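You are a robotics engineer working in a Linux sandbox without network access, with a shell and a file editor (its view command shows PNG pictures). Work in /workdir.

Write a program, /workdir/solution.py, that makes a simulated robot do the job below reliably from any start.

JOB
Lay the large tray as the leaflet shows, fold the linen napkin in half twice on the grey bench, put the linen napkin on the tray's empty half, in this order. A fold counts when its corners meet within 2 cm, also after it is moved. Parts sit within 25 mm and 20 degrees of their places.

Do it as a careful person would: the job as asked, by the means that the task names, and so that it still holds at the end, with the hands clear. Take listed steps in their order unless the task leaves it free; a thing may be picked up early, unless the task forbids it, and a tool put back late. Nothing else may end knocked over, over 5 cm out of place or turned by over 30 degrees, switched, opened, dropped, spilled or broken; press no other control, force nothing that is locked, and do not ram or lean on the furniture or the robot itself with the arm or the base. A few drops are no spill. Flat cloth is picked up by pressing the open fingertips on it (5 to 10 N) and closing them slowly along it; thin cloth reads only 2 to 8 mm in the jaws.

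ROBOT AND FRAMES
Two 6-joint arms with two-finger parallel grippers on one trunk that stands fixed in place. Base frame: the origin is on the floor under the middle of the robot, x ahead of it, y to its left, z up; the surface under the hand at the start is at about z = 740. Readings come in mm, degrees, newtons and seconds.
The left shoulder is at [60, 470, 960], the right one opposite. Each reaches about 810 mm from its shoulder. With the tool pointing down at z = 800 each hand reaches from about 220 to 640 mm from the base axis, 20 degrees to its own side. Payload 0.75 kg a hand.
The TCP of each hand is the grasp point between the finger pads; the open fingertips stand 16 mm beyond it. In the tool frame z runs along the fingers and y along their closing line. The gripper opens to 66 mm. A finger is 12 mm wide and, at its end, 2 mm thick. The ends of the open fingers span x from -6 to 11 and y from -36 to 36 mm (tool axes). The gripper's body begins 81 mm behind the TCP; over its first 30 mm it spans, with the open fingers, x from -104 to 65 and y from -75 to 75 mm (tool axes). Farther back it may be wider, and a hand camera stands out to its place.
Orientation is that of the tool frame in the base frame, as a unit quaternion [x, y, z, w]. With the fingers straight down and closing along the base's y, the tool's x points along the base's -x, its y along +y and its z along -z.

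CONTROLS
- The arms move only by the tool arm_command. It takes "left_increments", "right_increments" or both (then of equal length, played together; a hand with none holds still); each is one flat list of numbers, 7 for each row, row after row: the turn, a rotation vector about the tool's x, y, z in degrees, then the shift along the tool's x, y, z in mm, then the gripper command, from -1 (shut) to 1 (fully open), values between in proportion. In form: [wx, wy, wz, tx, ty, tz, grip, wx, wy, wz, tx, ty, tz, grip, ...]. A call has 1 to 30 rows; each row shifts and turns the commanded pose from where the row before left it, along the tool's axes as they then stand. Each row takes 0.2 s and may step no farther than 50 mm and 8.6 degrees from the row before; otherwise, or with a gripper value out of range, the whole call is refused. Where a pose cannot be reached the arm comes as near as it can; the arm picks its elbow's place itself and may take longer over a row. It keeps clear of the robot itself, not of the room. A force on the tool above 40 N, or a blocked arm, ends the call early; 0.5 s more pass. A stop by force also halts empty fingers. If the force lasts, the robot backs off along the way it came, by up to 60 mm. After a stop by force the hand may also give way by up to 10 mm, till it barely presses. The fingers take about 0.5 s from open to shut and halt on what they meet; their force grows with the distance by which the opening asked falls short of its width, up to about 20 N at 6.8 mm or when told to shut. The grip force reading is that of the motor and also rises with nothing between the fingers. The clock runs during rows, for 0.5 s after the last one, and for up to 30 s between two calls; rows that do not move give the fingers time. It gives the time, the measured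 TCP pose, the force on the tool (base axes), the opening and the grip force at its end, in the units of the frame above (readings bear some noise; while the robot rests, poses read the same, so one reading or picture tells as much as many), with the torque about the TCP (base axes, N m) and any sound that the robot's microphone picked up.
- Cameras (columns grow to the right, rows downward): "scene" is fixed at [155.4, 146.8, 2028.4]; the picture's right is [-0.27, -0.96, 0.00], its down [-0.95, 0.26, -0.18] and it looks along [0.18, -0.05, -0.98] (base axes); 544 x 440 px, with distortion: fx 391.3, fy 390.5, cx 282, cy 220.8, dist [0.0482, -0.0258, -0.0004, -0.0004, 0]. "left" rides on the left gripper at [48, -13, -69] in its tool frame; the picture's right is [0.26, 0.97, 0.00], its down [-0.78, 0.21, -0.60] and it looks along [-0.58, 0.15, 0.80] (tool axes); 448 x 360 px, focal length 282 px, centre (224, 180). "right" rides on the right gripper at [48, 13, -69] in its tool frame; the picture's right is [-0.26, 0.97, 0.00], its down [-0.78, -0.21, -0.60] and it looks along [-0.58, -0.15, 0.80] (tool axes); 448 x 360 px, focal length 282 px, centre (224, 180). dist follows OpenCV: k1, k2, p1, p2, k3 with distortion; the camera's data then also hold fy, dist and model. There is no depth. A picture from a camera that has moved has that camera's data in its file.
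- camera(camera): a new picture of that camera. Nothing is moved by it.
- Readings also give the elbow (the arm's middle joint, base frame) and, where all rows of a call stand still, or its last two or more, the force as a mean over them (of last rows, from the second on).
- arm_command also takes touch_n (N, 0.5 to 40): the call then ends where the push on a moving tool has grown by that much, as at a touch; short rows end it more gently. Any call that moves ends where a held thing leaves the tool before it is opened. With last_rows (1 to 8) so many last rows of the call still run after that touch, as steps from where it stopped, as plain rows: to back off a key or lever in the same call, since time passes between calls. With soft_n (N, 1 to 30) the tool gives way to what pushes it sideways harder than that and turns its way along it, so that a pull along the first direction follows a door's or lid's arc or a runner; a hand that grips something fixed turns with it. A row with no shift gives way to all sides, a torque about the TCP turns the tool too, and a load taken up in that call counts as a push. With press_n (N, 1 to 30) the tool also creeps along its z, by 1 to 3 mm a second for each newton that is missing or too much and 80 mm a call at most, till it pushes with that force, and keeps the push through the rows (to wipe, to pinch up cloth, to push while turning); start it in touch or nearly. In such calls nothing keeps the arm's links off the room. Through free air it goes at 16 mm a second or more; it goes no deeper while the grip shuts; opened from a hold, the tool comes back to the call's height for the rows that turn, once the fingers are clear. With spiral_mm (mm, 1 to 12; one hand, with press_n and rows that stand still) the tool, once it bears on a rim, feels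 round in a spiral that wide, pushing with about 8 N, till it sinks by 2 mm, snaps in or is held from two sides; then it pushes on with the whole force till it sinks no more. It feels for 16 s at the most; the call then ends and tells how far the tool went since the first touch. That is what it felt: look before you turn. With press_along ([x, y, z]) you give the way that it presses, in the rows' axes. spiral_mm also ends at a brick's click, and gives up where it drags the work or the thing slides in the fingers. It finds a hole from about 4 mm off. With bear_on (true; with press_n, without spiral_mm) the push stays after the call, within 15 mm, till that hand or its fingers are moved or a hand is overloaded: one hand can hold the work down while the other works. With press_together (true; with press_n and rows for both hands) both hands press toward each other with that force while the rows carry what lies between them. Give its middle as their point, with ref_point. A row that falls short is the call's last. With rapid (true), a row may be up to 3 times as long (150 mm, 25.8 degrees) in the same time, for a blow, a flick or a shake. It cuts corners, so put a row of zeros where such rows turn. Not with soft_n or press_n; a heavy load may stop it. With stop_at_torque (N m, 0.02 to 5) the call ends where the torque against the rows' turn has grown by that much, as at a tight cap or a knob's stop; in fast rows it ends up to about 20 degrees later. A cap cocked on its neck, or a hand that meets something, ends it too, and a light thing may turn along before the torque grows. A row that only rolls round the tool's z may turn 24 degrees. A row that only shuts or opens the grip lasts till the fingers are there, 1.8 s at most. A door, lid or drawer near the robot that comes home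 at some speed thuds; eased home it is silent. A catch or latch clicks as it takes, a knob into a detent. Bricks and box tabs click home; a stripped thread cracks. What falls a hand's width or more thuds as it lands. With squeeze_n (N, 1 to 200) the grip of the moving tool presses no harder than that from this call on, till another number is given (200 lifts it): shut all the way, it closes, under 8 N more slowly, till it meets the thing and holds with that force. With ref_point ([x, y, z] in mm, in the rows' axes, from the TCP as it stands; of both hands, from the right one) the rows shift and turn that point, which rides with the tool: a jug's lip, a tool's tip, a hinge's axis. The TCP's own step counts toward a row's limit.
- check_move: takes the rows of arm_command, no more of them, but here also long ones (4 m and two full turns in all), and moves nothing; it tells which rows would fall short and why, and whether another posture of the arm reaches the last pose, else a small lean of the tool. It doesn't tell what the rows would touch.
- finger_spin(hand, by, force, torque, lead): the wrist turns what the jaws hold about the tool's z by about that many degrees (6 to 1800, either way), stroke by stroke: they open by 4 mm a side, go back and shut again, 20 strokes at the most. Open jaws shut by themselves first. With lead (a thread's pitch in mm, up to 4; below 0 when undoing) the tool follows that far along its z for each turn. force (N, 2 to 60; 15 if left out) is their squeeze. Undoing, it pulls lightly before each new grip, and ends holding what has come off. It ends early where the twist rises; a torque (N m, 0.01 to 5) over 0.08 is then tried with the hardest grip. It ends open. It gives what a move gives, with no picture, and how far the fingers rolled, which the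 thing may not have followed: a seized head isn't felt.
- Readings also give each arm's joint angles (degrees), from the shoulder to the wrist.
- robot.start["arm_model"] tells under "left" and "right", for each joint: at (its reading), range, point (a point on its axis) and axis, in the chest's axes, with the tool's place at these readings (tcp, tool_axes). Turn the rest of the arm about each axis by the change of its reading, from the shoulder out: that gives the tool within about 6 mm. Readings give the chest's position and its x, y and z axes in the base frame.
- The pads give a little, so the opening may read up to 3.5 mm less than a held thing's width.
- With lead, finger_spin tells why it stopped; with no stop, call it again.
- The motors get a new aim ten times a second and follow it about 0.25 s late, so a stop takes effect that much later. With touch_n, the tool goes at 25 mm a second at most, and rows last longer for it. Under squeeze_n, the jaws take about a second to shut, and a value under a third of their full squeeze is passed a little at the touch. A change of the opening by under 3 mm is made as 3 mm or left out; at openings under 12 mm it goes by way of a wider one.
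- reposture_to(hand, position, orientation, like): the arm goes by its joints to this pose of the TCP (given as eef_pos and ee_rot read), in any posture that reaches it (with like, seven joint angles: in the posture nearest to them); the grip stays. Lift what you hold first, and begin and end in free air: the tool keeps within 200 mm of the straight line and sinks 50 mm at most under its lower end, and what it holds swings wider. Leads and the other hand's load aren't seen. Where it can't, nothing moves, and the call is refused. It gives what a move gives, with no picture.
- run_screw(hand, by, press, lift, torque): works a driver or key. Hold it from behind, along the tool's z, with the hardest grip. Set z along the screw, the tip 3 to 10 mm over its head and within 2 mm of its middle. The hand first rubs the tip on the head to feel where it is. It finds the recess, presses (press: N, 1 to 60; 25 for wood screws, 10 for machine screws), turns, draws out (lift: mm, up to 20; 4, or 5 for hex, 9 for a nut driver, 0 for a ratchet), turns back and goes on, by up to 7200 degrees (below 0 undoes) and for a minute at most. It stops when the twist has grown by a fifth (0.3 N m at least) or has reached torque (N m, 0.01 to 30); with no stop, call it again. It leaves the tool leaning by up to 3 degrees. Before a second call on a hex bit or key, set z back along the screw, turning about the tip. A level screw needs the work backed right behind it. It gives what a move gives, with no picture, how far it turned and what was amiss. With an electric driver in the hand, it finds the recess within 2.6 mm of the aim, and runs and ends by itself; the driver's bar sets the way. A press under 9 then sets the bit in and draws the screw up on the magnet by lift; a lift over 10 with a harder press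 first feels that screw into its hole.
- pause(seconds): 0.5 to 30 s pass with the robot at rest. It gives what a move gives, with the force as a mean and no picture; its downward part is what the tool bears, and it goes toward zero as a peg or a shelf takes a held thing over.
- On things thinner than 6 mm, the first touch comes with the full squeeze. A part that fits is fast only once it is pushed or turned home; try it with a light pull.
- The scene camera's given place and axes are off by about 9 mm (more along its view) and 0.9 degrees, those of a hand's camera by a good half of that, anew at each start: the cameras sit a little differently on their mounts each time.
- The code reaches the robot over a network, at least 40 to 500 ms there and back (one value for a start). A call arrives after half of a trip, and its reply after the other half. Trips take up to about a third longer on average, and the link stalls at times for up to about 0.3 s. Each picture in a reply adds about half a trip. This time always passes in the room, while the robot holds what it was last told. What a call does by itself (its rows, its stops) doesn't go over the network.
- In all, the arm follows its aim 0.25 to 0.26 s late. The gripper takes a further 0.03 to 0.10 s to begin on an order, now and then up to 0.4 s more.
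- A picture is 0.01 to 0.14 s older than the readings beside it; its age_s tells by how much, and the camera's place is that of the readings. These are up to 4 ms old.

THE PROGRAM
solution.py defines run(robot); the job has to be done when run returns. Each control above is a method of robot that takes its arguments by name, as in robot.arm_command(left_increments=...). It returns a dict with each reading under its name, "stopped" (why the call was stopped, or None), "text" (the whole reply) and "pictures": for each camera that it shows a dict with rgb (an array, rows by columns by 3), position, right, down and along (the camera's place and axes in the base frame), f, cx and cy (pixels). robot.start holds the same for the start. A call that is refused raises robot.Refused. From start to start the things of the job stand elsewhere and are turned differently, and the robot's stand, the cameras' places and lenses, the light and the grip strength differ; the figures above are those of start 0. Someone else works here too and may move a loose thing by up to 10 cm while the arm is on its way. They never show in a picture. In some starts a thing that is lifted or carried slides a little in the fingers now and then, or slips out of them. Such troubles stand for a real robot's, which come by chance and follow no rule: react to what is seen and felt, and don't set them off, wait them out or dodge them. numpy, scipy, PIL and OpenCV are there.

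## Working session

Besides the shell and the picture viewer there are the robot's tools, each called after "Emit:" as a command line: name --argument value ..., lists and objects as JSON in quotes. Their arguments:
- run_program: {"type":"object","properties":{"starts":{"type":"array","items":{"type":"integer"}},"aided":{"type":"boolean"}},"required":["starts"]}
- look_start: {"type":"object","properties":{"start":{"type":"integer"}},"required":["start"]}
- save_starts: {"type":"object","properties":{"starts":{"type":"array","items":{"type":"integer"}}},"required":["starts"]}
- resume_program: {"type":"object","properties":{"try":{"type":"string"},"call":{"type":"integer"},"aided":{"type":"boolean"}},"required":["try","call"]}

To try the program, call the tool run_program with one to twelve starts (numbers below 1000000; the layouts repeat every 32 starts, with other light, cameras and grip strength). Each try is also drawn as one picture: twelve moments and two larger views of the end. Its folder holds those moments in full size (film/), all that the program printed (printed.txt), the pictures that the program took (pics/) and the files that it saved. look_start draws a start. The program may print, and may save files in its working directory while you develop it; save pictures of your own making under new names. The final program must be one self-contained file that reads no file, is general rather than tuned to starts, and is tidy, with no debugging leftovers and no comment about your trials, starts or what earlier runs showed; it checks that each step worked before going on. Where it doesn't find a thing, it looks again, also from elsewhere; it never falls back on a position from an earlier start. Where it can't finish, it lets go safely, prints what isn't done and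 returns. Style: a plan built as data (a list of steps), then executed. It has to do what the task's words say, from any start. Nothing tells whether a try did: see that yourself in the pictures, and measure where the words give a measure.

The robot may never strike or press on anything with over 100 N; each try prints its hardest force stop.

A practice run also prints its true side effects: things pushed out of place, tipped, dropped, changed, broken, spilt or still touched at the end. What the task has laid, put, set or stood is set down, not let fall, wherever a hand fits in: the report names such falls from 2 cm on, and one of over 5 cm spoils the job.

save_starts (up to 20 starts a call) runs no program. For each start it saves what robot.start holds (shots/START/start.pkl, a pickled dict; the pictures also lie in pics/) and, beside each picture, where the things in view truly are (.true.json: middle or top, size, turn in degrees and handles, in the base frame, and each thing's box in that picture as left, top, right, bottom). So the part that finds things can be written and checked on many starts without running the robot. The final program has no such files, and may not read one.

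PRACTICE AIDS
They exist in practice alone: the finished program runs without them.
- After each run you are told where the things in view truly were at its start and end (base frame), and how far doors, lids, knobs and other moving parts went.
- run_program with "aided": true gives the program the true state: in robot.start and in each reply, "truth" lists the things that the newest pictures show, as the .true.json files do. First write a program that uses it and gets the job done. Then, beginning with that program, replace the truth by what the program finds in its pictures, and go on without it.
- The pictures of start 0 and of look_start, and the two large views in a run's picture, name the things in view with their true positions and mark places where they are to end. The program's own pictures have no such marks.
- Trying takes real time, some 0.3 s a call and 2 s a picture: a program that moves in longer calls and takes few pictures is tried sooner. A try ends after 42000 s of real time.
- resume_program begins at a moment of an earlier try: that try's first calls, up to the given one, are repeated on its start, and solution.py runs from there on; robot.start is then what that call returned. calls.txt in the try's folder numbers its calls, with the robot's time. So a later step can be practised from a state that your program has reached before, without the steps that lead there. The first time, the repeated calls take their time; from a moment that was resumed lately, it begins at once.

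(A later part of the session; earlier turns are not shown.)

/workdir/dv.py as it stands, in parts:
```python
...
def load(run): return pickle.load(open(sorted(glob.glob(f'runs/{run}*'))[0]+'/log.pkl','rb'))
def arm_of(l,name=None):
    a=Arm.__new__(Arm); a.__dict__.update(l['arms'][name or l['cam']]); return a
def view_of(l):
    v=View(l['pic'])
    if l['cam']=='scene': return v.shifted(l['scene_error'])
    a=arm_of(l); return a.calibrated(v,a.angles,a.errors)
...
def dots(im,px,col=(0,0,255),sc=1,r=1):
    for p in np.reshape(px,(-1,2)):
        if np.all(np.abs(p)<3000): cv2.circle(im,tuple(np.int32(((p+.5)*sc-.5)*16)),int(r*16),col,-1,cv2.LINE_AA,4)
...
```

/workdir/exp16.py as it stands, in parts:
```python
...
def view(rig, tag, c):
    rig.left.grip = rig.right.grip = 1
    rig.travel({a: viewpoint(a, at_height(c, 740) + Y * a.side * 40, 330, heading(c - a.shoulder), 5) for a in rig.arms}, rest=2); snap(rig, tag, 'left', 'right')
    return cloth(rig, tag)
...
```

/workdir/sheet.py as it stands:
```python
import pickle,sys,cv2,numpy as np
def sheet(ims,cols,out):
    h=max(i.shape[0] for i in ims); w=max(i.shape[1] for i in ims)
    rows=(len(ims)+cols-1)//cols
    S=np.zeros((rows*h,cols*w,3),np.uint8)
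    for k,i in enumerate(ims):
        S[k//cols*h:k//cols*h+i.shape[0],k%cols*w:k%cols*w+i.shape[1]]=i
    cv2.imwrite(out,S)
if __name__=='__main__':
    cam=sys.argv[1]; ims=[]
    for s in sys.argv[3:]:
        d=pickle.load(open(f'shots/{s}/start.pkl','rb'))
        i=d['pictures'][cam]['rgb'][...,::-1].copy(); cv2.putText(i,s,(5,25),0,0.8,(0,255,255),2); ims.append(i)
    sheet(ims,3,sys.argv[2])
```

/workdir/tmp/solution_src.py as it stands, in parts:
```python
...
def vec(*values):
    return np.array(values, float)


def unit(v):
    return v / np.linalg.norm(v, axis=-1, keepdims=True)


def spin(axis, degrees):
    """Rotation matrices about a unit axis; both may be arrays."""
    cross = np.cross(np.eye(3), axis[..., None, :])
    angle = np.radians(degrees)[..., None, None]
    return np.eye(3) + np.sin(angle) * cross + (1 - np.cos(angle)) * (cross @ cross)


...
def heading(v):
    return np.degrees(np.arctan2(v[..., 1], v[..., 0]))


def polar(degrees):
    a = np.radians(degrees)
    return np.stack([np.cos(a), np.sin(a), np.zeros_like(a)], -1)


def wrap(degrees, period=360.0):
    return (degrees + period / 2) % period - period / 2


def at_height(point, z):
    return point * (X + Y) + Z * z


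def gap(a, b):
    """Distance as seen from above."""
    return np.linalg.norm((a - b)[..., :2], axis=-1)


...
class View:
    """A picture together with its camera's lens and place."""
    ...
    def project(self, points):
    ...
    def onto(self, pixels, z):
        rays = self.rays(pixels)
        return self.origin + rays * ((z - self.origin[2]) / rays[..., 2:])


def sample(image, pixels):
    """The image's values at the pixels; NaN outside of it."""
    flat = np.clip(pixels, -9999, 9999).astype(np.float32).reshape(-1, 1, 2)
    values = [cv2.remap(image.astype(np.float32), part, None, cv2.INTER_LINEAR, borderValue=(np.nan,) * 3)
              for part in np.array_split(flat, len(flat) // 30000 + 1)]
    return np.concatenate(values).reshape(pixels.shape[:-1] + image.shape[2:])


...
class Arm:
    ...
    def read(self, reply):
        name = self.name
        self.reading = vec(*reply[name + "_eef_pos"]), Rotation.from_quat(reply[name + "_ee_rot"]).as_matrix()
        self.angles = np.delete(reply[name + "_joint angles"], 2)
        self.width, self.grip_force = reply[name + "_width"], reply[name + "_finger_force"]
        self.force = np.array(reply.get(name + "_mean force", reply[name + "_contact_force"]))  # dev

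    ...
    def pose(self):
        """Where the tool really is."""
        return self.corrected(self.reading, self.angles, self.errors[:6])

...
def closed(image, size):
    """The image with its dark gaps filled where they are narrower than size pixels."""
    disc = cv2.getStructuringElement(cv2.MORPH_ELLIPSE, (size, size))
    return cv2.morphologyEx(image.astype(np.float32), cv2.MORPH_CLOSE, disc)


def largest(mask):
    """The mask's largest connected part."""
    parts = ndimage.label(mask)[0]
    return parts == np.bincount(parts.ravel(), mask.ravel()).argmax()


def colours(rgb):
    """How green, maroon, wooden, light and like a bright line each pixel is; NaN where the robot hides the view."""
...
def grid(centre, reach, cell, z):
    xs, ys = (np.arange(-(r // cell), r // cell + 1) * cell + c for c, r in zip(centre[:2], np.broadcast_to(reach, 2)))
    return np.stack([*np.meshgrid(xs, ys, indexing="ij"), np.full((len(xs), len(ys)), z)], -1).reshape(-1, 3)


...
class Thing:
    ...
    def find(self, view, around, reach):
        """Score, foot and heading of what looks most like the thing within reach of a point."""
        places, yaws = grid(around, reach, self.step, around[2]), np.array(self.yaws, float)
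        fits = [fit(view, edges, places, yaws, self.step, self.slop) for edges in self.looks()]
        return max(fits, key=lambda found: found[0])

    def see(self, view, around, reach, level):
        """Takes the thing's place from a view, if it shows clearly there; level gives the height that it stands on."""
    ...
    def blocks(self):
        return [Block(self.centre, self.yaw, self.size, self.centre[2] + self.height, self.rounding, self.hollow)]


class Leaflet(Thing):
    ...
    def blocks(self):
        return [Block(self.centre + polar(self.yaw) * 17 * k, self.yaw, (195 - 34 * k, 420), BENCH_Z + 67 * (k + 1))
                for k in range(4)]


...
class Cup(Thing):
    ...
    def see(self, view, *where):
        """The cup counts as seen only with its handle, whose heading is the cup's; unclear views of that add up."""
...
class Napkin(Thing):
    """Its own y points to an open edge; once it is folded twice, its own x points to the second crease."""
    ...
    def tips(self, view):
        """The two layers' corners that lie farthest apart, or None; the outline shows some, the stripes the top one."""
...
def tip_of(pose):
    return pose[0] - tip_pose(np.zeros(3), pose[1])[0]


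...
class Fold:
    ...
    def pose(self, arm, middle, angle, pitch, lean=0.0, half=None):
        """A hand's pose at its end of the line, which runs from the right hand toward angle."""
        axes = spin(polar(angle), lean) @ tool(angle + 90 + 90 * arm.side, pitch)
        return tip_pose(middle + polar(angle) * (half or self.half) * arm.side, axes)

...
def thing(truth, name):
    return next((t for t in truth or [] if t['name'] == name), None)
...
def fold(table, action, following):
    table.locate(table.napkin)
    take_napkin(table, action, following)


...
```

```bash
cd /workdir && cat > t83.py <<'EOF'
from dv import *
D=pickle.load(open('tmp/tips2.pkl','rb'))
def napkin_of(d):
    n=Napkin(); n.folds=2; n.corners=d['corners'].copy(); n.size=(124,124); n.centre=at_height(n.corners.mean(0),d['z']); n.yaw=heading(n.corners[3]-n.corners[1])+45; return n
if __name__=='__main__':
    by={}
    for d in D: by.setdefault((d['run'],d['s']),[]).append(d)
    first=[];inc=[];sl=[]
    for k,ds in by.items():
        sp=[pdist(d['own']).max() for d in ds]
        if int(k[0])>=47 and ds[0]['stage']==0: first.append(sp[0])
        for a,b,x,y in zip(ds,ds[1:],sp,sp[1:]):
            if a['stage']==0 and b['stage']==1: inc.append((y-x,x,y,k))
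            if b['slid']: sl.append((k,a['stage'],a['seen'],x,y,pdist(b['own'][:,:2]).max(),np.ptp(b['own'][:,2]),b['seen']))
    print('after F2',np.sort(first).round().astype(int).tolist())
    print('drag adds',np.sort([i[0] for i in inc]).round().astype(int).tolist())
    print([ (k,round(x),round(y)) for _,x,y,k in inc if y>19])
    print(len(sl),'slides; z range after',np.sort([s[6] for s in sl]).round().astype(int).tolist())
    for s in sl:
        if s[4]>18: print(s[0],s[1],f'seen {s[2]} true {s[3]:.0f} > {s[4]:.0f} (2D {s[5]:.0f}, dz {s[6]:.0f}) seen {s[7]}')
EOF
python3 t83.py
```

```text
after F2 [5, 6, 7, 8, 8, 8, 9, 9, 10, 11, 11, 12, 12, 12, 13, 13, 13, 14, 14, 14, 14, 15, 15, 15, 15, 15, 15, 15, 16, 16, 16, 16, 16, 16, 17, 17, 17, 18, 19, 19, 20, 21, 21, 22, 22, 22, 22, 24, 25, 26, 26, 29, 30, 34, 34, 41]
drag adds [-6, -6, -4, -4, -4, -4, -3, -3, -3, -1, -1, -1, -1, -1, 0, 0, 0, 0, 0, 0, 0, 0, 0, 0, 0, 0, 0, 1, 1, 1, 1, 1, 1, 1, 1, 1, 1, 2, 2, 2, 2, 2, 3, 3, 3, 3, 3, 3, 3, 3, 4, 4, 4, 4, 4, 5, 5, 5, 5, 6, 6, 7, 8, 9, 9, 10, 11, 23]
[(('041', '261'), 42, 47), (('041', '263'), 13, 23), (('053', '320'), 19, 19), (('053', '321'), 15, 20), (('058', '363'), 20, 43), (('059', '393'), 41, 34), (('068', '451'), 13, 20), (('068', '498'), 14, 20)]
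78 slides; z range after [0, 1, 1, 1, 1, 1, 1, 1, 1, 1, 1, 1, 1, 1, 1, 1, 1, 1, 1, 2, 2, 2, 2, 2, 2, 2, 2, 2, 2, 3, 3, 3, 3, 3, 4, 4, 4, 4, 4, 4, 4, 4, 4, 4, 5, 5, 5, 5, 6, 6, 6, 6, 6, 7, 7, 7, 7, 7, 7, 7, 8, 8, 8, 8, 9, 9, 10, 11, 12, 13, 13, 15, 15, 15, 17, 23, 23, 24]
('039', '193') 0 seen 25.77 true 26 > 18 (2D 17, dz 9) seen 12.45
('039', '201') 0 seen 16.76 true 43 > 43 (2D 42, dz 6) seen 16.92
('039', '207') 0 seen 16.4 true 49 > 45 (2D 44, dz 7) seen 37.58
('039', '207') 0 seen 37.58 true 45 > 25 (2D 25, dz 6) seen 23.49
('039', '207') 0 seen 23.49 true 25 > 22 (2D 22, dz 4) seen 20.45
('046', '292') 0 seen 18.2 true 18 > 27 (2D 16, dz 24) seen 24.79
('053', '327') 0 seen 16.72 true 34 > 26 (2D 26, dz 9) seen 19.7
('053', '327') 0 seen 19.7 true 26 > 19 (2D 16, dz 11) seen 2.82
('058', '363') 0 seen 15.57 true 29 > 22 (2D 21, dz 7) seen 25.97
('058', '363') 0 seen 28.56 true 18 > 20 (2D 16, dz 15) seen None
('058', '363') 1 seen 34.28 true 43 > 30 (2D 22, dz 23) seen 12.72
('059', '385') 1 seen 19.53 true 18 > 18 (2D 17, dz 7) seen 18.23
('059', '393') 1 seen 34.0 true 34 > 24 (2D 23, dz 5) seen 24.82
('059', '393') 1 seen 24.82 true 24 > 24 (2D 23, dz 4) seen 23.29
('059', '393') 1 seen 23.29 true 24 > 21 (2D 17, dz 13) seen 19.66
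('064', '426') 0 seen 32.19 true 17 > 25 (2D 12, dz 23) seen 22.46
('064', '426') 0 seen 22.46 true 25 > 20 (2D 13, dz 15) seen 15.18
('068', '501') 0 seen 20.62 true 22 > 18 (2D 18, dz 5) seen 18.2
```

```bash
cd /workdir && cat > t84.py <<'EOF'
# every slide: corners in the tool's flat frame when pressed, when closed, after lifting
from dv import *
out=[]
for r in sorted(glob.glob('runs/*/log.pkl')):
    r=r[:-8]; run=r.split('/')[1][:3]
    if int(run)<39 or 42<=int(run)<=45: continue
    L=pickle.load(open(r+'/log.pkl','rb'))
    for i,l in enumerate(L):
        if l['tag']!='slide' or i+2>=len(L): continue
        ts=[thing(L[j]['truth'],'linen napkin') for j in (i-1,i,i+1,i+2)]
        if not all(ts): continue
        a=arm_of(l); p=tip_of(a.pose); C=[A(t['own_corners']) for t in ts]
        outw=unit(at_height(C[0].mean(0)-A(ts[0]['centre']),0)); y=unit(at_height(a.pose[1][:,1],0)); x=np.cross(y,Z); 
        if x@outw<0: x,y=-x,-y
        F=np.c_[x,y,Z]; o=at_height(p,C[0][:,2].min())
        out.append(dict(run=run,s=r.split('start')[1],i=i,w=a.width,C=[(c-o)@F for c in C],L=L[i-1:i+3],ang=wrap(heading(x)-heading(outw)),cam=l['cam']))
pickle.dump(out,open('tmp/slides.pkl','wb'))
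for d in out:
    C=d['C']
    if np.ptp(C[3][:,2])>11:
        print(d['run'],d['s'],d['i'],f"w{d['w']:.0f} ang{d['ang']:.0f}",[round(pdist(c).max()) for c in C])
        for c in (C[0],C[2],C[3]): print('     ',c.round().astype(int).tolist())
EOF
python3 t84.py
```

```text
039 192 34 w24 ang-16 [18, 17, 7, 17]
      [[4, -8, 6], [7, 9, 1], [7, -3, 0], [2, -5, 5]]
      [[4, -2, 0], [5, 5, 0], [5, 2, 0], [1, 0, 1]]
      [[4, -1, 11], [4, 6, 0], [6, 4, 0], [0, 1, 15]]
046 292 36 w38 ang8 [27, 28, 13, 18]
      [[5, 17, 5], [7, 16, 0], [8, -10, 4], [8, 10, 5]]
      [[1, 8, 0], [3, 7, 0], [1, 2, 0], [1, 8, 11]]
      [[2, 7, 8], [2, 6, 0], [2, 0, 0], [2, 5, 17]]
046 292 39 w26 ang38 [18, 13, 27, 27]
      [[5, -4, 8], [5, -5, 0], [2, -9, 0], [4, -6, 17]]
      [[4, -2, 7], [4, -2, 6], [0, -18, 0], [1, 2, 19]]
      [[4, -6, 13], [5, -5, 10], [1, -20, 0], [0, -8, 24]]
058 363 86 w34 ang25 [22, 21, 12, 18]
      [[8, 7, 1], [2, 6, 7], [9, -13, 0], [10, -8, 0]]
      [[7, -3, 0], [0, -1, 10], [7, -4, 0], [6, -4, 1]]
      [[7, -3, 2], [1, -3, 12], [8, -14, 0], [7, -8, 0]]
058 363 89 w37 ang19 [18, 16, 17, 20]
      [[14, 3, 2], [8, 2, 12], [16, -8, 0], [14, -2, 0]]
      [[12, 3, 1], [2, 7, 12], [15, 0, 2], [11, 2, 2]]
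      [[12, 2, 1], [2, 7, 16], [15, -2, 4], [12, 0, 2]]
058 363 100 w42 ang-31 [43, 45, 47, 30]
      [[1, 22, 0], [-16, 12, 34], [9, 23, 1], [3, 20, 1]]
      [[3, 20, 1], [-13, 13, 36], [15, 2, 0], [6, 4, 0]]
      [[3, 21, 2], [-5, 15, 22], [15, 7, 1], [5, 13, -1]]
059 393 88 w31 ang-20 [24, 26, 19, 21]
      [[13, 18, 0], [11, -5, 4], [24, 7, 1], [14, 14, 0]]
      [[12, 13, 0], [18, 4, 1], [26, 11, 12], [11, 15, 1]]
      [[13, 16, 0], [17, 7, 2], [25, 11, 13], [9, 17, 1]]
064 417 67 w29 ang22 [19, 19, 12, 14]
      [[7, 9, 0], [10, 0, 2], [9, -11, 0], [6, 8, 1]]
      [[9, 2, 0], [10, 1, 11], [7, -2, 0], [8, 2, 0]]
      [[10, 1, 0], [11, -3, 13], [7, -4, 1], [8, 1, 2]]
064 426 71 w40 ang24 [17, 16, 16, 25]
      [[13, -5, 0], [13, -13, 6], [11, -16, 6], [11, 0, 3]]
      [[13, 1, -3], [3, -1, 9], [7, -1, -3], [7, 1, -2]]
      [[14, -2, -3], [4, -1, 20], [9, -2, 7], [5, 6, 2]]
064 426 74 w30 ang-21 [25, 15, 19, 20]
      [[22, 7, 0], [12, 2, 23], [17, 4, 10], [10, 9, 5]]
      [[21, 9, 0], [13, -3, 12], [20, -1, 2], [12, 5, 1]]
      [[24, 11, 0], [15, 1, 15], [21, 4, 4], [13, 7, 2]]
```

```bash
cd /workdir && cat > t85.py <<'EOF'
import glob,re,numpy as np
rows=[]
for f in sorted(glob.glob('runs/*/notes.txt')):
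    run=f.split('/')[1]
    if int(run[:3])<39: continue
    T=open(f).read(); i=T.find('plan fold'); j=T.find('RESULT fold the napkin in half ')
    if i<0 or j<0: continue
    seg=T[i:j]; g=lambda k:[float(x) for x in (re.findall(r'REL %s (\S+) (\S+)'%k,seg) or [('nan','nan')])[-1]]
    plan=re.findall(r'plan fold.*',seg)[-1]
    rows.append((run,g('raised'),g('up'),g('laid'),plan,seg.count('REL pinch')//2))
W=np.array([r[1]+r[2]+r[3] for r in rows]); print(len(W)); np.set_printoptions(precision=2,linewidth=200,suppress=True)
print(np.nanpercentile(W,[0,5,25,50,75,95,100],axis=0))
for r in rows:
    if min(r[2]+r[3])<1.25 or r[5]>1: print(r[0],r[1],r[2],r[3],r[5],r[4][10:150])
EOF
python3 t85.py; ls runs/070_start1010; grep -n "plan fold" -A28 runs/070_start1010/notes.txt | head -45 | cut -c1-220
```

```text
104
[[1.5  1.2  1.4  1.   1.4  1.  ]
 [1.6  1.5  1.5  1.5  1.5  1.5 ]
 [1.68 1.6  1.6  1.6  1.6  1.6 ]
 [1.8  1.8  1.8  1.7  1.7  1.7 ]
 [1.9  1.9  1.9  1.9  1.9  1.9 ]
 [2.   2.   2.   2.   2.   2.  ]
 [2.2  2.2  2.2  2.2  2.2  2.2 ]]
070_start1010 [1.6, 1.2] [1.4, 1.0] [1.4, 1.0] 1 [525.8  56.9 740. ] 95.91 to [440.  60. 740.] 5.0 [ -4.  -4.  10. -30.] [28. 28. 30. 20.] ease 3.91 run 145.0 half 124.0
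calls.pkl
calls.txt
film
film.png
log.pkl
notes.txt
pics
printed.txt
solution.py
187:plan fold [525.8  56.9 740. ] 95.91 to [440.  60. 740.] 5.0 [ -4.  -4.  10. -30.] [28. 28. 30. 20.] ease 3.91 run 145.0 half 124.0
188-pic 53 left hover napkin None
189-as seen [-0.3 -0.3  0. ] 40 55
190-pic 54 right hover napkin None
191-as seen [-1.3  0.2  0. ] 33 55
192-above [0.5 1.1 3.4] [1.4 1.4 5.5]
193-tilts [-0.17, 0.04]
194-REL pinch l level 0.2 0.3 shift 0.6 -0.9 z -0.5 F 18 w 1.6 None
195-REL pinch r level 0.0 0.0 shift 0.9 0.2 z 1.7 F 17 w 1.4 None
196-pic 55 left pinch None
197-pic 56 right pinch None
198-  napkin pinch [[403, 184, 740], [432, -93, 740], [648, -75, 740], [624, 204, 740]] 755.0 0.81 [[403, 184], [432, -93], [648, -75], [624, 204]]
199-REL eased 1.6 1.2
200-REL raised 1.6 1.2
201-REL up 1.4 1.0 None
202-pic 57 left hang None
203-pic 58 right hang None
204-REL laid 1.4 1.0 None
205-pic 59 right laid None
206-  napkin laid [[577, 176, 741], [298, 159, 740], [296, 154, 740], [576, 171, 740]] 758.0 0.41 [[298, 159], [306, 53], [582, 72], [577, 176]]
207-lean changed left 2 -4.0 [1.6 3.6]
208-pic 60 right locate napkin None
209-see napkin 0.7 [440.9 107.3 740. ] 3.75
210-corners [[575.5, 176.7], [294.3, 157.3], [307.5, 46.9], [581.2, 68.0]] [20 19 16 20]
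211-ERR napkin [-2.1  4.3  0. ] 
212-  napkin seen [[579, 176, 741], [301, 158, 740], [299, 152, 740], [578, 171, 740]] 751.0 0.42 [[301, 158], [315, 45], [582, 66], [579, 176]]
213-RESULT fold the napkin in half 409.6 [5.0, 6.0, 6.0, 5.0]
214-pic 61 right locate napkin None
215-see napkin 0.7 [440.9 107.3 740. ] 3.75
--
219:plan fold [438.9 107.7 740. ] 94.17 to [515.  40. 740.] 75.0 [ 36.  36.  30. -10.] [44. 44. 30. 10.] ease 7.98 run 230.0 half 39.16
220-pic 62 left hover napkin None
221-as seen [0.1 0.3 0. ] 14 43
222-pic 63 right hover napkin None
223-as seen [-1.7 -0.6  0. ] 34 43
224-above [-0.3  1.3  3.4] [ 1.6 -0.7  5.1]
225-tilts [0.05, -0.01]
226-REL pinch l level -0.0 -0.2 shift 0.4 0.8 z 2.2 F 17 w 2.0 None
227-REL pinch r level -0.0 0.0 shift 3.1 1.6 z 2.7 F 17 w 2.4 None
228-pic 64 left pinch None
229-pic 65 right pinch None
230-  napkin pinch [[547, 173, 741], [334, 161, 740], [331, 156, 740], [543, 168, 740]] 765.0 0.32 [[334, 161], [343, 51], [548, 62], [547, 173]]
231-REL eased 2.0 2.4
232-REL raised 2.0 2.4
233-REL up 2.0 2.4 None
```

```bash
cd /workdir && cat vw.py; python3 vw.py 070 1010 3 1.2 54 56 58 53 55 57; grep -h "plan fold" runs/0{68,70}*/notes.txt | grep "half 12" | cut -c10-150
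```

```text
# vw.py run|- starts|- cols scale sel...   sel: index, a:b, tag or tag/cam-letter
from dv import *
run,starts,cols,sc,*sel=sys.argv[1:]; ims=[]
for s,L in logs(None if run=='-' else run):
    if starts!='-' and s not in starts.split(','): continue
    idx=[]
    for q in sel or [':']:
        if ':' in q: a,b=q.split(':'); idx+=list(range(len(L)))[int(a) if a else None:int(b) if b else None]
        elif q.lstrip('-').isdigit(): idx.append(int(q)%len(L))
        else:
            t,c=(q.split('/')+[''])[:2]; idx+=[i for i,l in enumerate(L) if l['tag'].startswith(t) and l['cam'].startswith(c)]
    ims+=[tile(L[i],float(sc),f'{s}:{i}') for i in sorted(set(idx))]
sheet(ims,int(cols),'tmp/a.png')
 [343.1 235.5 740. ] 89.31 to [400.  80. 740.] 5.0 [  4.   4.  30. -20.] [20. 20. 30. 20.] ease 4.67 run 145.0 half 123.77
 [ 442.7 -153.   740. ] 91.85 to [ 400. -100.  740.] 155.0 [ 16.  12. -30.  -0.] [  0.   0. -30. -20.] ease 4.29 run 145.0 half 123.97
 [526.5  54.4 740. ] 96.54 to [450.  80. 740.] 5.0 [ -4.  -4.  20. -30.] [28. 12. 40. 30.] ease 1.0 run 145.0 half 124.0
 [497.  -10.2 740. ] 93.55 to [450.  80. 740.] 5.0 [ -4.  -4.  20. -30.] [12. 12. 40. 30.] ease 1.0 run 145.0 half 123.86
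 [486.3   6.8 740. ] 99.57 to [400.  20. 740.] 5.0 [ -4.  -4.  30. -30.] [12. 12. 30. 20.] ease 8.97 run 185.0 half 123.71
 [525.7  58.7 740. ] 96.24 to [450.  80. 740.] 5.0 [ -4.  -4.  20. -30.] [28. 12. 40. 30.] ease 1.0 run 145.0 half 123.91
 [500.3  -9.7 740. ] 92.49 to [450.  80. 740.] 5.0 [ -4.  -4.  20. -30.] [12. 12. 40. 30.] ease 1.0 run 145.0 half 123.98
 [525.1  58.  740. ] 95.33 to [440.  60. 740.] 5.0 [ -4.  -4.  10. -30.] [28. 28. 30. 20.] ease 3.78 run 145.0 half 124.0
 [499.   -7.5 740. ] 92.44 to [450.  80. 740.] 5.0 [ -4.  -4.  20. -30.] [12. 12. 40. 30.] ease 1.0 run 145.0 half 123.57
 [526.9  58.2 740. ] 95.79 to [450.  80. 740.] 5.0 [ -4.  -4.  20. -30.] [28. 12. 40. 30.] ease 1.0 run 145.0 half 124.0
 [500.5 -11.1 740. ] 92.58 to [450.  80. 740.] 5.0 [ -4.  -4.  20. -30.] [12. 12. 40. 30.] ease 1.0 run 145.0 half 123.97
 [522.8  55.8 740. ] 97.01 to [440.  60. 740.] 5.0 [ -4.  -4.  10. -30.] [28. 28. 30. 20.] ease 3.98 run 145.0 half 124.0
 [525.8  56.9 740. ] 95.91 to [440.  60. 740.] 5.0 [ -4.  -4.  10. -30.] [28. 28. 30. 20.] ease 3.91 run 145.0 half 124.0
 [486.8  -1.9 740. ] 88.18 to [440.  60. 740.] 5.0 [ -4.  -4.  10. -30.] [16. 16. 30. 20.] ease 4.01 run 145.0 half 123.62
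 [342.2 234.8 740. ] 89.13 to [400.  80. 740.] 5.0 [  4.   4.  30. -20.] [20. 20. 30. 20.] ease 5.01 run 145.0 half 123.94
 [526.1  55.8 740. ] 95.76 to [450.  80. 740.] 5.0 [ -4.  -4.  20. -30.] [24. 12. 40. 30.] ease 1.0 run 145.0 half 124.0
 [497.8  -8.7 740. ] 92.75 to [450.  80. 740.] 5.0 [ -4.  -4.  20. -30.] [12. 12. 40. 30.] ease 1.0 run 145.0 half 124.0
 [528.8  57.4 740. ] 96.62 to [450.  80. 740.] 5.0 [ -4.  -4.  20. -30.] [32. 12. 40. 30.] ease 1.0 run 145.0 half 124.0
 [497.3  -9.7 740. ] 91.62 to [450.  80. 740.] 5.0 [ -4.  -4.  20. -30.] [12. 12. 40. 30.] ease 1.0 run 145.0 half 124.0
 [521.9  55.  740. ] 95.87 to [450.  80. 740.] 5.0 [ -4.  -4.  20. -30.] [20. 12. 40. 30.] ease 1.0 run 145.0 half 124.0
 [417.4   4.4 740. ] 93.65 to [400.  20. 740.] 5.0 [ -4.  -4.  30. -30.] [12. 12. 30. 20.] ease 9.0 run 185.0 half 123.83
 [ 380.  -145.3  740. ] 100.25 to [420.  40. 740.] 15.0 [  4.   4.  30. -30.] [12. 12. 30. 30.] ease 9.0 run 165.0 half 124.0
```

View /workdir/tmp/a.png

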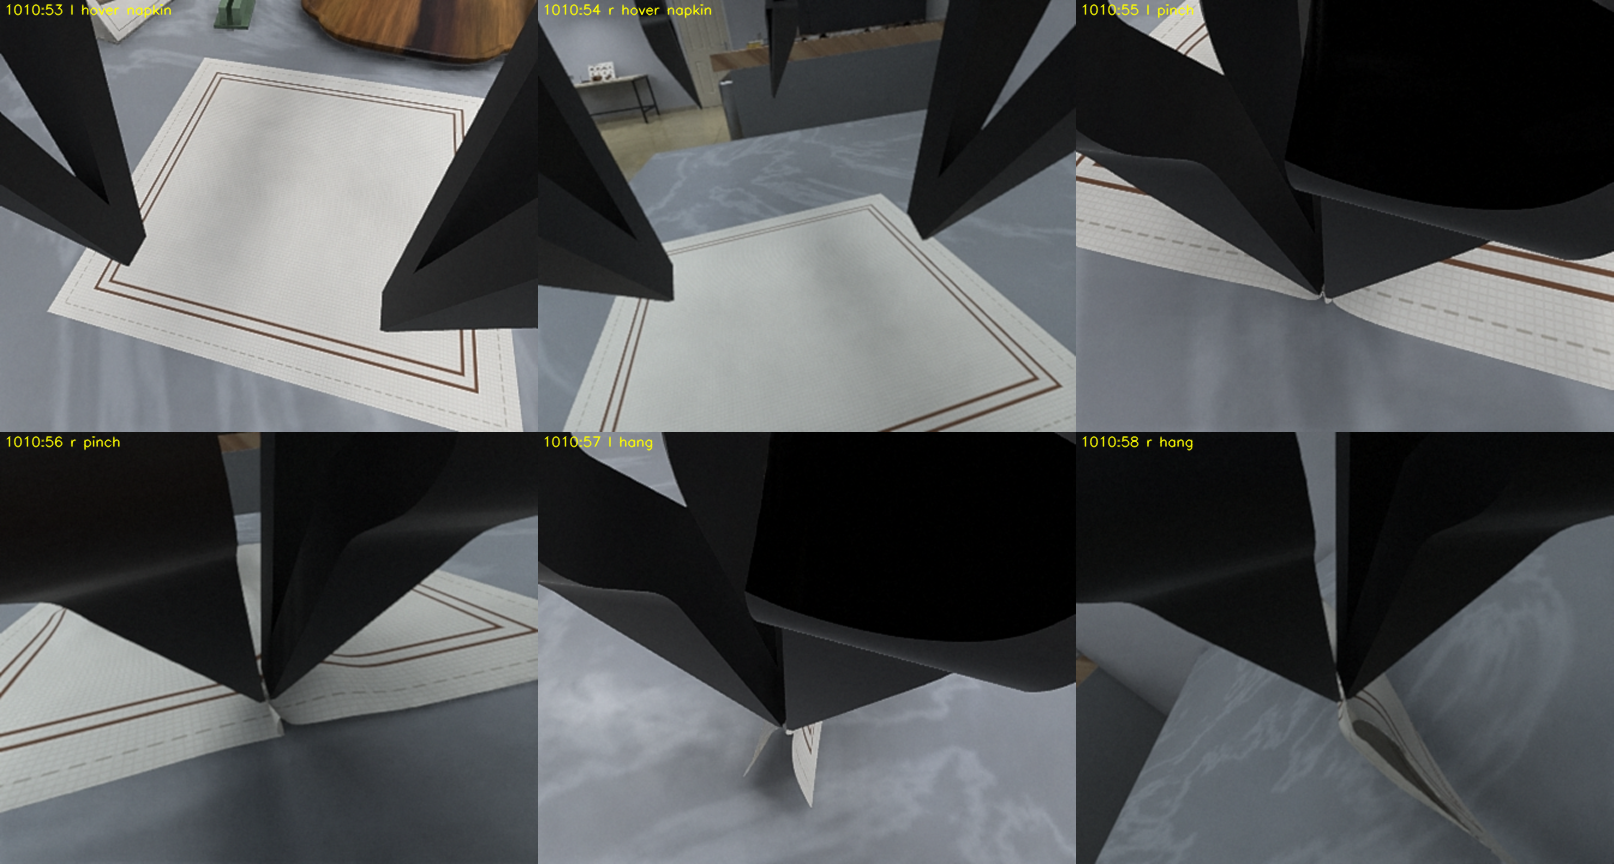

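```bash
cd /workdir && cat t81.py; python3 t81.py | tail -30; cat res2.py; python3 res2.py 069; python3 res2.py 066
```

```text
import glob,re,pickle,numpy as np,ast
from fake import truth
np.set_printoptions(precision=1,suppress=True,linewidth=200)
rows=[]
for f in sorted(glob.glob('runs/*/notes.txt')):
    run=f.split('/')[1]; n=int(run.split('start')[1])
    if int(run[:3])<53: continue
    L=open(f).read().split('\n')
    if not any('RESULT carry' in l for l in L) or not any('calibrate' in l and 'RESULT' in l for l in L): continue
    src=open(f.replace('notes.txt','solution.py')).read(); g=re.search(r'put_napkin, drag, (-?\d+), (-?\d+)',src); gu,gv=int(g[1]),int(g[2])
    k=max(i for i,l in enumerate(L) if l.startswith('option taken')); see=[l for l in L[:k] if l.startswith('see napkin')][-1]
    v=[float(x) for x in re.findall(r'-?\d+\.?\d*',see)]; c0=np.array(v[1:3])
    co=np.array(ast.literal_eval([l for l in L[:k] if l.startswith('corners')][-1][8:].split(']]')[0]+']]')); yaw0=np.degrees(np.arctan2(*(co[3]-co[1])[::-1]))+45
    o=[float(x) for x in L[k].split()[2:]]; opts=[[float(x) for x in l.split()[1:]] for l in L[k-3:k]]; op=min(opts,key=lambda q:abs(q[-1]-o[1]))
    LOG=pickle.load(open(f.replace('notes.txt','log.pkl'),'rb')); T={}
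    for e in LOG:
        for t in e['truth'] or []: T[t['name']]=t
    if "tray's empty half" not in T: continue
    place=np.array(T["tray's empty half"]['top'][:2]); mid=np.array(T['linen napkin']['centre'][:2])
    r=[l for l in L if 'RESULT carry' in l][-1]; rv=[float(x) for x in re.findall(r'-?\d+\.?\d*',r)]
    goal=place+[gv,-(gu+83)]
    rows.append((n,n%32,*(c0-goal),yaw0,op[0],op[6],o[1],*(mid-goal),*rv[:2],rv[3],*(mid-place)))
R=np.array(rows); np.save('tmp/carry.npy',R)
print('n lay dx dy yaw0 askew twist yawplan | true-goal | seen-goal yaw | true-place')
for r in R[np.argsort(R[:,2])]: print(' '.join(f'{x:5.0f}' for x in r))
  386     2    -1   230    -6     0     0   -17    -4   -15    -7    -8   -12    -2    -3
  562    18    -1   192    14     0   -28   -24   -16   -23   -22   -18     0   -14   -11
  417     1    -0   334    11     0     0   -11    -7   -13   -14    -5     2    -5    -1
  428    12     4   377     6     0     0   -15    13    -6     6    -1   -10    15     6
  565    21     5   252    12     0   -14   -17    -1   -13   -10    -6     1     1    -1
 1042    18     7   178    -5     0     0   -26     8   -17     3   -11   -11    10    -5
 1013    21     8   283   -23     0     0   -16    14   -10     7    -6    -9    16     2
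  390     6    11   355    20     0   -14   -14    -6    -9   -16    -4     6    -4     3
  388     4    15   394     9     0     0    -7    10   -11     1    -6    -3    12     1
  501    21    20   275     2     0     0   -28   -16   -28   -20   -23     4   -14   -16
  466    18    26   288   -19     0     0   -21   -10   -14   -16   -14     1    -8    -2
  334    14    26   332    -5     0     0   -10     9    -8     5    -4    -4    17     4
  325     5    29   280    -1     0     0   -17     1   -10    -4    -3    -8     9     2
  393     9    35   284   -36     0     0    -3   -15   -16   -17   -14     4   -13    -4
  421     5    35   288     7     0     0   -20    -3    -7    -5     1    -4    -1     5
  320     0    36   326    -2     0     0   -11    16   -10     7    -4    -3    24     2
  451     3    36   208   -15     0   -14   -19    12   -16     4   -11    -6    14    -4
  323     3    37   200   -14     0     0   -28     9   -16     1    -8   -14    17    -4
  389     5    37   274     2     0     0   -18    -8   -25   -14   -19    -2    -6   -13
   28    28    38   435     4     0     0   -15    10   -10     2     0    -6    12     2
  430    14    38   322     2     0     0   -15    -6    -1   -11     7   -17    -4    11
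  384     0    39   327     1     0     0   -15     5   -12     2    -6    -5     7     0
 1027     3    40   192   -14     0   -14   -25   -10   -37   -22   -29     8    -8   -25
  387     3    40   193    -8     0     0   -22    -8   -19   -16   -11   -10    -6    -7
  416     0    40   318     6     0     0   -16     1    -7    -7    -8    -1     3     5
  419     3    43   205   -15     0   -14   -20    -2   -16    -6    -8    -6     0    -4
   26    26    48   285    -8     0     0    -5    -3    -1    -5     4   -19    -1    11
  363    11    53   294   -10     0     0    -5    -3    -9    -6    -2    -9     5     3
  394    10    62   336    -5     0     0    -4     6   -11     1    -7    -7     8     1
  426    10    71   355    -7     0     0    -2    -1    -6    -8    -3    -2     1     6
import sys,re
from dv import last
for r in last(sys.argv[1]):
    N=open(r+'/notes.txt').read().split('\n'); out=[]
    for l in N:
        if l.startswith('RESULT fold the napkin in half again'): out.append('F2 '+l.split()[-1])
        elif l.startswith('RESULT fold'): out.append('F1 '+l[l.find('['):].replace('.0','').replace(' ',''))
        elif l.startswith('RESULT tips'): w=l.split(); out.append(f"t{w[2].split('.')[0]}/{w[4]}")
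        elif l.startswith('RESULT smooth'): out.append('sm'+l.split(']]')[1].split()[0].split('.')[0])
        elif l.startswith('VARIANT') and len(l)>11: out.append(re.sub(r"[^-\d,]",'',l))
        elif l.startswith('RESULT carry'): out.append('carry'+re.sub(r'\s+',' ',l[12:]))
        elif l.startswith('TROUBLE'): out.append(l)
        elif l.startswith('STOP'): out.append('STOP')
        elif l.startswith('REL pinch') and l.split(' w ')[1].startswith('0.'): out.append('miss')
    print(r.split('start')[1],*out)Traceback (most recent call last):
  File "/workdir/res2.py", line 4, in <module>
    N=open(r+'/notes.txt').read().split('\n'); out=[]
      ~~~~^^^^^^^^^^^^^^^^
FileNotFoundError: [Errno 2] No such file or directory: 'runs/069_start26/notes.txt'
Traceback (most recent call last):
  File "/workdir/res2.py", line 4, in <module>
    N=open(r+'/notes.txt').read().split('\n'); out=[]
      ~~~~^^^^^^^^^^^^^^^^
FileNotFoundError: [Errno 2] No such file or directory: 'runs/066_start16/notes.txt'
```

```bash
cd /workdir && cat > t86.py <<'EOF'
# tips() on the views of an unaided try (uncalibrated is good enough for relative measures)
from dv import *
import json
from PIL import Image
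def raw(run,s,k):
    f=glob.glob(f'runs/{run}_start{s}/pics/{k:03d}_*.png')[0]; p=json.load(open(f[:-3]+'json')); p['rgb']=np.array(Image.open(f).convert('RGB')); return View(p)
def napkin_in(v,z):
    n=Napkin(); n.folds=2; n.distance=260
    mid=v.onto(vec(224,170),z); best=None
    n.yaw=0; n.centre=mid
    ok=n.see(v,mid,90,lambda p:z); return n,ok
if __name__=='__main__':
  for run,s,k,z in (('069',1027,243,748),('069',1027,250,748),('069',1013,322,748),('069',1013,334,748),('069',26,211,740),('069',26,222,740),('069',26,248,748)):
    v=raw(run,s,k); n,ok=napkin_in(v,z); t=n.tips(v); print(s,k,ok,round(n.yaw),None if t is None else round(gap(*t),1))
EOF
cat runs/069_start1027/pics/243_left.json; echo; python3 t86.py
```

```text
{"position": [318.2, 75.1, 953.8], "right": [0.8157, 0.5782, -0.0163], "down": [0.4799, -0.6607, 0.5772], "along": [0.3229, -0.4787, -0.8164], "f": 282.1, "cx": 224.0, "cy": 180.0, "age_s": 0.038}
1027 243 True -23 None
1027 250 True -25 None
1013 322 True -7 25.8
1013 334 True -9 5.8
26 211 True 5 14.8
26 222 True 10 9.6
26 248 True -5 14.9
```

```bash
cd /workdir && cat > t87.py <<'EOF'
from t86 import *
def flat(v,n,t,own=None,label='',sc=4):
    R=spin(Z,n.yaw); u=np.arange(-30,70,1/sc); w=np.arange(30,-70,-1/sc); c=n.corners[1].copy()
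    pts=c-Z+np.stack([*np.meshgrid(u,w),np.zeros((len(w),len(u)))],-1)@R.T
    im=np.nan_to_num(sample(v.rgb,v.project(pts)))[...,::-1]; im=(np.clip(im/np.percentile(im,99),0,1)**1.8*240).astype(np.uint8).copy()
    px=lambda p:(((p-c)@R)[...,:2]*[sc,-sc]+30*sc)
    if own is not None: dots(im,px(own),(0,0,255),1,3)
    if t is not None: dots(im,px(n.dbg),(255,0,0),1,.5); dots(im,px(t),(0,200,0),1,4)
    if hasattr(n,'dbg2'): dots(im,px(n.dbg2),(0,200,255),1,2)
    cv2.putText(im,label,(4,14),0,0.5,(0,255,255),1,cv2.LINE_AA); return im
if __name__=='__main__':
  ims=[]
  for run,s,k,z in (('069',1027,243,748),('069',1013,322,748),('069',1013,334,748),('069',26,211,740),('069',26,222,740),('069',26,248,748)):
    v=raw(run,s,k); n,ok=napkin_in(v,z); t=n.tips(v); ims.append(flat(v,n,t,None,f'{s}:{k} {None if t is None else round(gap(*t))}'))
  sheet(ims,3,'tmp/a.png')
EOF
python3 t87.py
```

```text
(no output)
```

View /workdir/tmp/a.png

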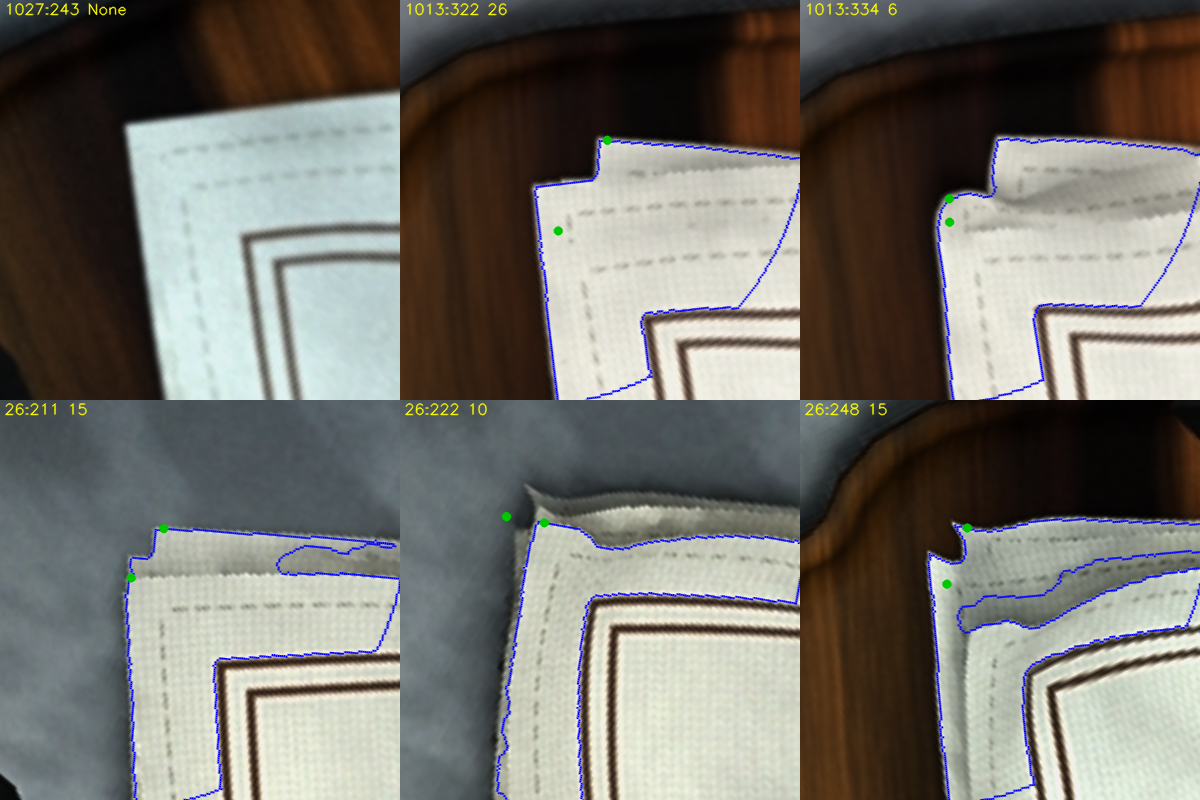

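```bash
cd /workdir && cat > t88.py <<'EOF'
from t83 import *
from t87 import flat
import t86
def evaluate(tips,show=0,thr=6):
    out=[];ims=[]
    for d in D:
        n=napkin_of(d); v=view_of(d['l']); t=tips(n,v); true=pdist(d['own'][:,:2]).max(); seen=-1 if t is None else gap(*t); t3=pdist(d['own']).max()
        out.append((true,seen,t3))
        if show and ((t3>19.5 and seen<16) or (t3<16 and seen>20) or seen<0): ims.append(flat(v,n,t,d['own'],f"{d['run']}:{d['s']}:{d['i']} true {true:.0f}/{t3:.0f} seen {seen:.0f}",3))
    o=A(out); ok=o[:,1]>=0; e=(o[:,1]-o[:,0])[ok]
    print('none',(~ok).sum(),'pct',np.percentile(e,[2,10,25,50,75,90,98]).round(1),'rms',np.sqrt(np.mean(np.clip(e,-12,12)**2)).round(2))
    for lim in (14,15,16,17,18): print(lim,'missed(>19.5)',int(((o[:,1]<lim)&(o[:,2]>19.5)&ok).sum()),'of',int((o[:,2]>19.5).sum()),' needless(<16)',int(((o[:,1]>=lim)&(o[:,2]<16)).sum()),'of',int((o[:,2]<16).sum()))
    if show: sheet(ims[:20],5,'tmp/a.png'); print(len(ims))
    return o
if __name__=='__main__':
    for k in (243,334):
        v=t86.raw('069',1027 if k==243 else 1013,k); print(k,'hidden near the middle',np.isnan(v.colours['light'][60:150,190:290]).mean().round(2))
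    evaluate(Napkin.tips,1)
EOF
time python3 t88.py
```

```text
243 hidden near the middle 0.04
334 hidden near the middle 0.01
none 0 pct [-15.   -8.1  -3.2   0.3   2.6   5.4  15.6] rms 5.39
14 missed(>19.5) 7 of 59  needless(<16) 42 of 153
15 missed(>19.5) 7 of 59  needless(<16) 29 of 153
16 missed(>19.5) 9 of 59  needless(<16) 23 of 153
17 missed(>19.5) 13 of 59  needless(<16) 19 of 153
18 missed(>19.5) 14 of 59  needless(<16) 13 of 153
15
real	0m12.205s
user	0m12.119s
sys	0m0.248s
```

View /workdir/tmp/a.png

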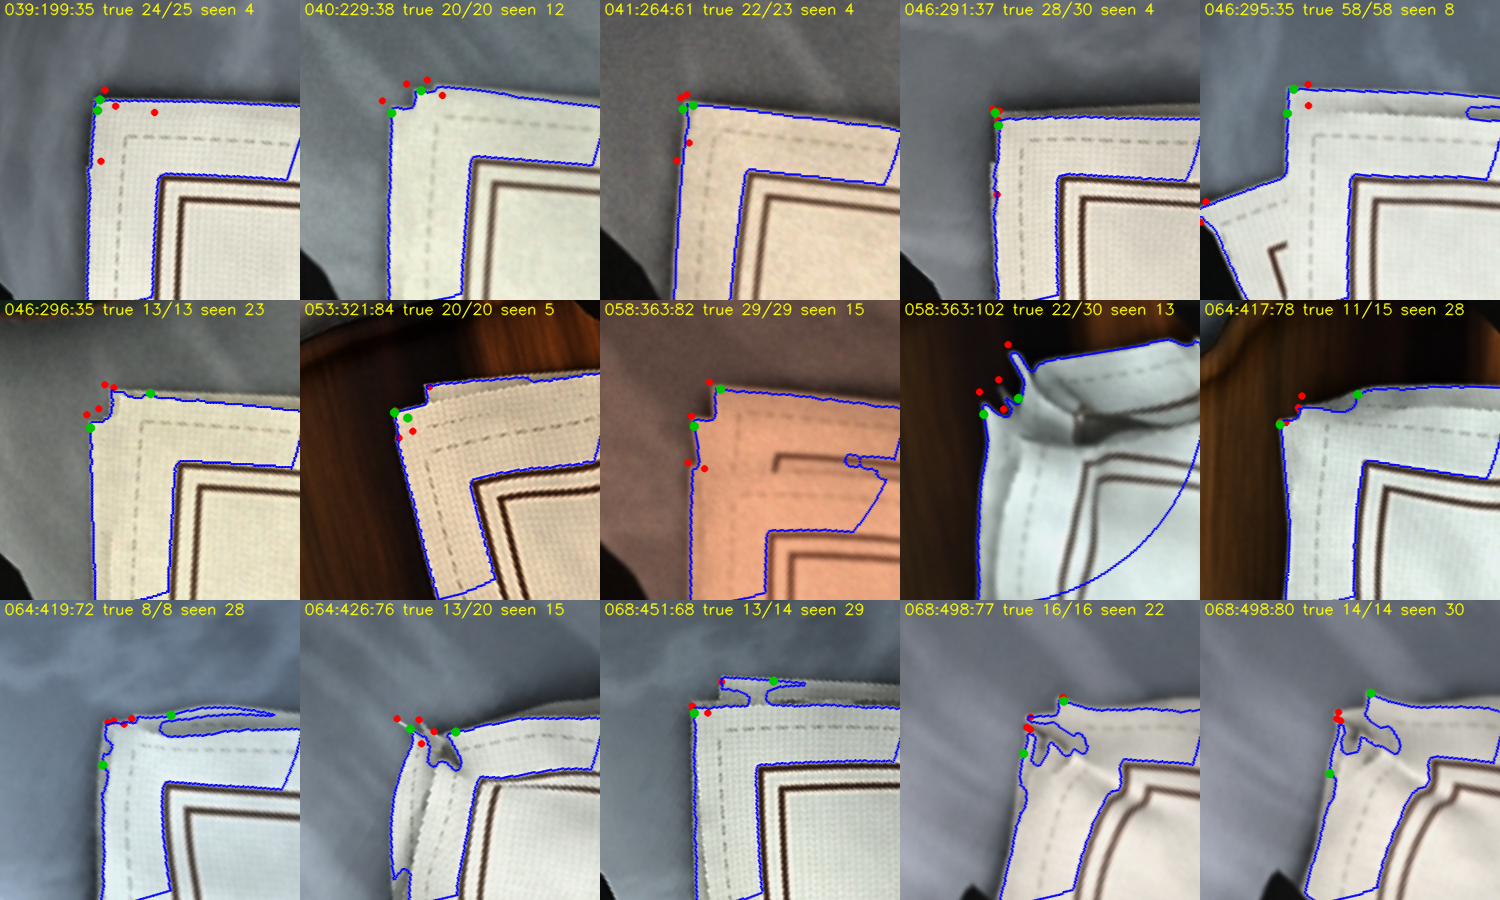

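```bash
cd /workdir && cat > t89.py <<'EOF'
from t88 import *
import t88
P=dict(low=0.2,tint=0.5,blur=1.2,local=0,top=30.5,share=0.425,stray=0.46,sig=6,hi=0.5,depth=13)
def tips(self, view):
    corner, outward = self.corners[1], polar(self.yaw + 135)
    points = grid(corner, 76, 0.5, corner[2] - 1).reshape(305, 305, 3)
    rgb = sample(cv2.GaussianBlur(view.rgb, (0, 0), 0.6), view.project(points))
    white, red = rgb.min(2), np.log((rgb[..., 0] + 4) / (rgb[..., 1] + 4))
    beside, shown, away = self.blocks()[0].beside(points), np.isfinite(white), gap(points, corner)
    inside, outside = shown & (beside < -8) & (away < 75), shown & (beside > 12) & (away < 54)
    if min(inside.sum(), outside.sum()) < 500 or shown[away < 34].mean() < 0.8:
        return None
    warm = ndimage.gaussian_filter(np.log((rgb[..., 0] + 4) / (rgb[..., 2] + 4)), P['blur'])
    def share_of(values, q=50):
        low = np.nanpercentile(values[outside], q); return (values - low) / (np.nanmedian(values[inside]) - low)
    bright = (share_of(white, 75) > P['hi']) | ((share_of(white) > P['low']) & (share_of(warm) > P['tint']))
    cloth = ndimage.binary_fill_holes(closed(largest(ndimage.binary_opening(bright, iterations=P.get('open',1)) & (away < 72)), 7))
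    if away[cloth].min() > 20:
        self.corners[1] = points[cloth][away[cloth].argmin()] + Z
        return tips(self, view)
    share = ndimage.gaussian_filter(np.where(shown, cloth, np.nan), P['sig'], truncate=2)
    T, ahead = points[cloth & (share < P['share']) & (away < 36)], np.where(cloth, points @ outward, -np.inf)
    on_free_edge = cloth & (share < P['stray']) & (away < 60) & ((points - corner) @ polar(self.yaw) < 12)
    strays = points[on_free_edge & (ahead == ndimage.maximum_filter(ahead, 19))]
    inside &= ndimage.binary_erosion(closed(share_of(white, 75) > 0.5, 15), iterations=12, border_value=1)
    if not inside.any():
        return None
    parts = ndimage.label(inside & (red > np.percentile(red[inside], (50, 98)).mean()))[0]
    stripes = points[(parts > 0) & (np.bincount(parts.ravel())[parts] > 200)]
    if not len(T) or not len(stripes):
        return None
    apex = stripes[np.argmax(stripes @ outward)]; way = outward
    if P['local']:
        near = stripes[gap(stripes, apex) < P['local']]; way = unit(unit(apex - near.mean(0)) + outward * P.get('mix', 0))
    top = apex + way * P['top']
    T = np.r_[T[T @ outward > np.max(T @ outward) - P['depth']], strays, [top]]
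    self.dbg = points[cloth & ~ndimage.binary_erosion(cloth)]; self.dbg2=A([apex,top])
    return T[list(np.unravel_index(gap(T[:, None], T).argmax(), (len(T),) * 2))]
V=[view_of(d['l']) for d in D]; t88.view_of=lambda l,m={id(d['l']):v for d,v in zip(D,V)}: m[id(l)]
def brief(**k):
    old=dict(P); P.update(k); out=[]
    for d,v in zip(D,V):
        t=tips(napkin_of(d),v); out.append((pdist(d['own'][:,:2]).max(),-1 if t is None else gap(*t),pdist(d['own']).max()))
    o=A(out); ok=o[:,1]>=0; e=(o[:,1]-o[:,0])[ok]; P.clear(); P.update(old)
    return f"{k} none {(~ok).sum()} pct {np.percentile(e,[2,10,50,90,98]).round(1)} rms {np.sqrt(np.mean(np.clip(e,-12,12)**2)):.2f} "+str([(int(((o[:,1]<lim)&(o[:,2]>19.5)&ok).sum()),int(((o[:,1]>=lim)&(o[:,2]<16)).sum())) for lim in (14,15,16,17,18)])
def _b(k): return brief(**k)
def many(ks):
    from multiprocessing import Pool
    cv2.setNumThreads(1)
    with Pool(4) as p:
        for s in p.map(_b,ks): print(s)
if __name__=='__main__':
    many([dict(low=9),dict(),dict(low=0.1),dict(low=0.3),dict(low=0.1,tint=0.7),dict(low=0.2,tint=0.7),dict(local=25),dict(local=18),dict(local=25,mix=1),dict(top=29),dict(blur=2),dict(low=0.0,tint=0.8,blur=2)])
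EOF
nproc; time OMP_NUM_THREADS=1 python3 t89.py
```

```text
2
Still running in the background as job /tmp/bash_jobs.1000/43a7a40c9c1e (pid 11530).
```

```bash
cd /workdir && kill -- -$(cat /tmp/bash_jobs.1000/43a7a40c9c1e/pid); python3 - <<'EOF'
s=open('t89.py').read()
a=s.index('def _b(k)'); b=s.index("if __name__")
s=s[:a]+"def many(ks):\n    for k in ks: print(brief(**k),flush=True)\n"+s[b:]
open('t89.py','w').write(s)
EOF
time timeout 500 python3 t89.py
```

```text
{'low': 9} none 0 pct [-14.3  -7.5   0.5   5.4  15.4] rms 5.24 [(4, 41), (5, 29), (7, 22), (11, 18), (13, 13)]bash: 11581 Killed                     timeout 500 python3 t89.py

real	1m46.462s
user	0m33.568s
sys	0m19.666s
```

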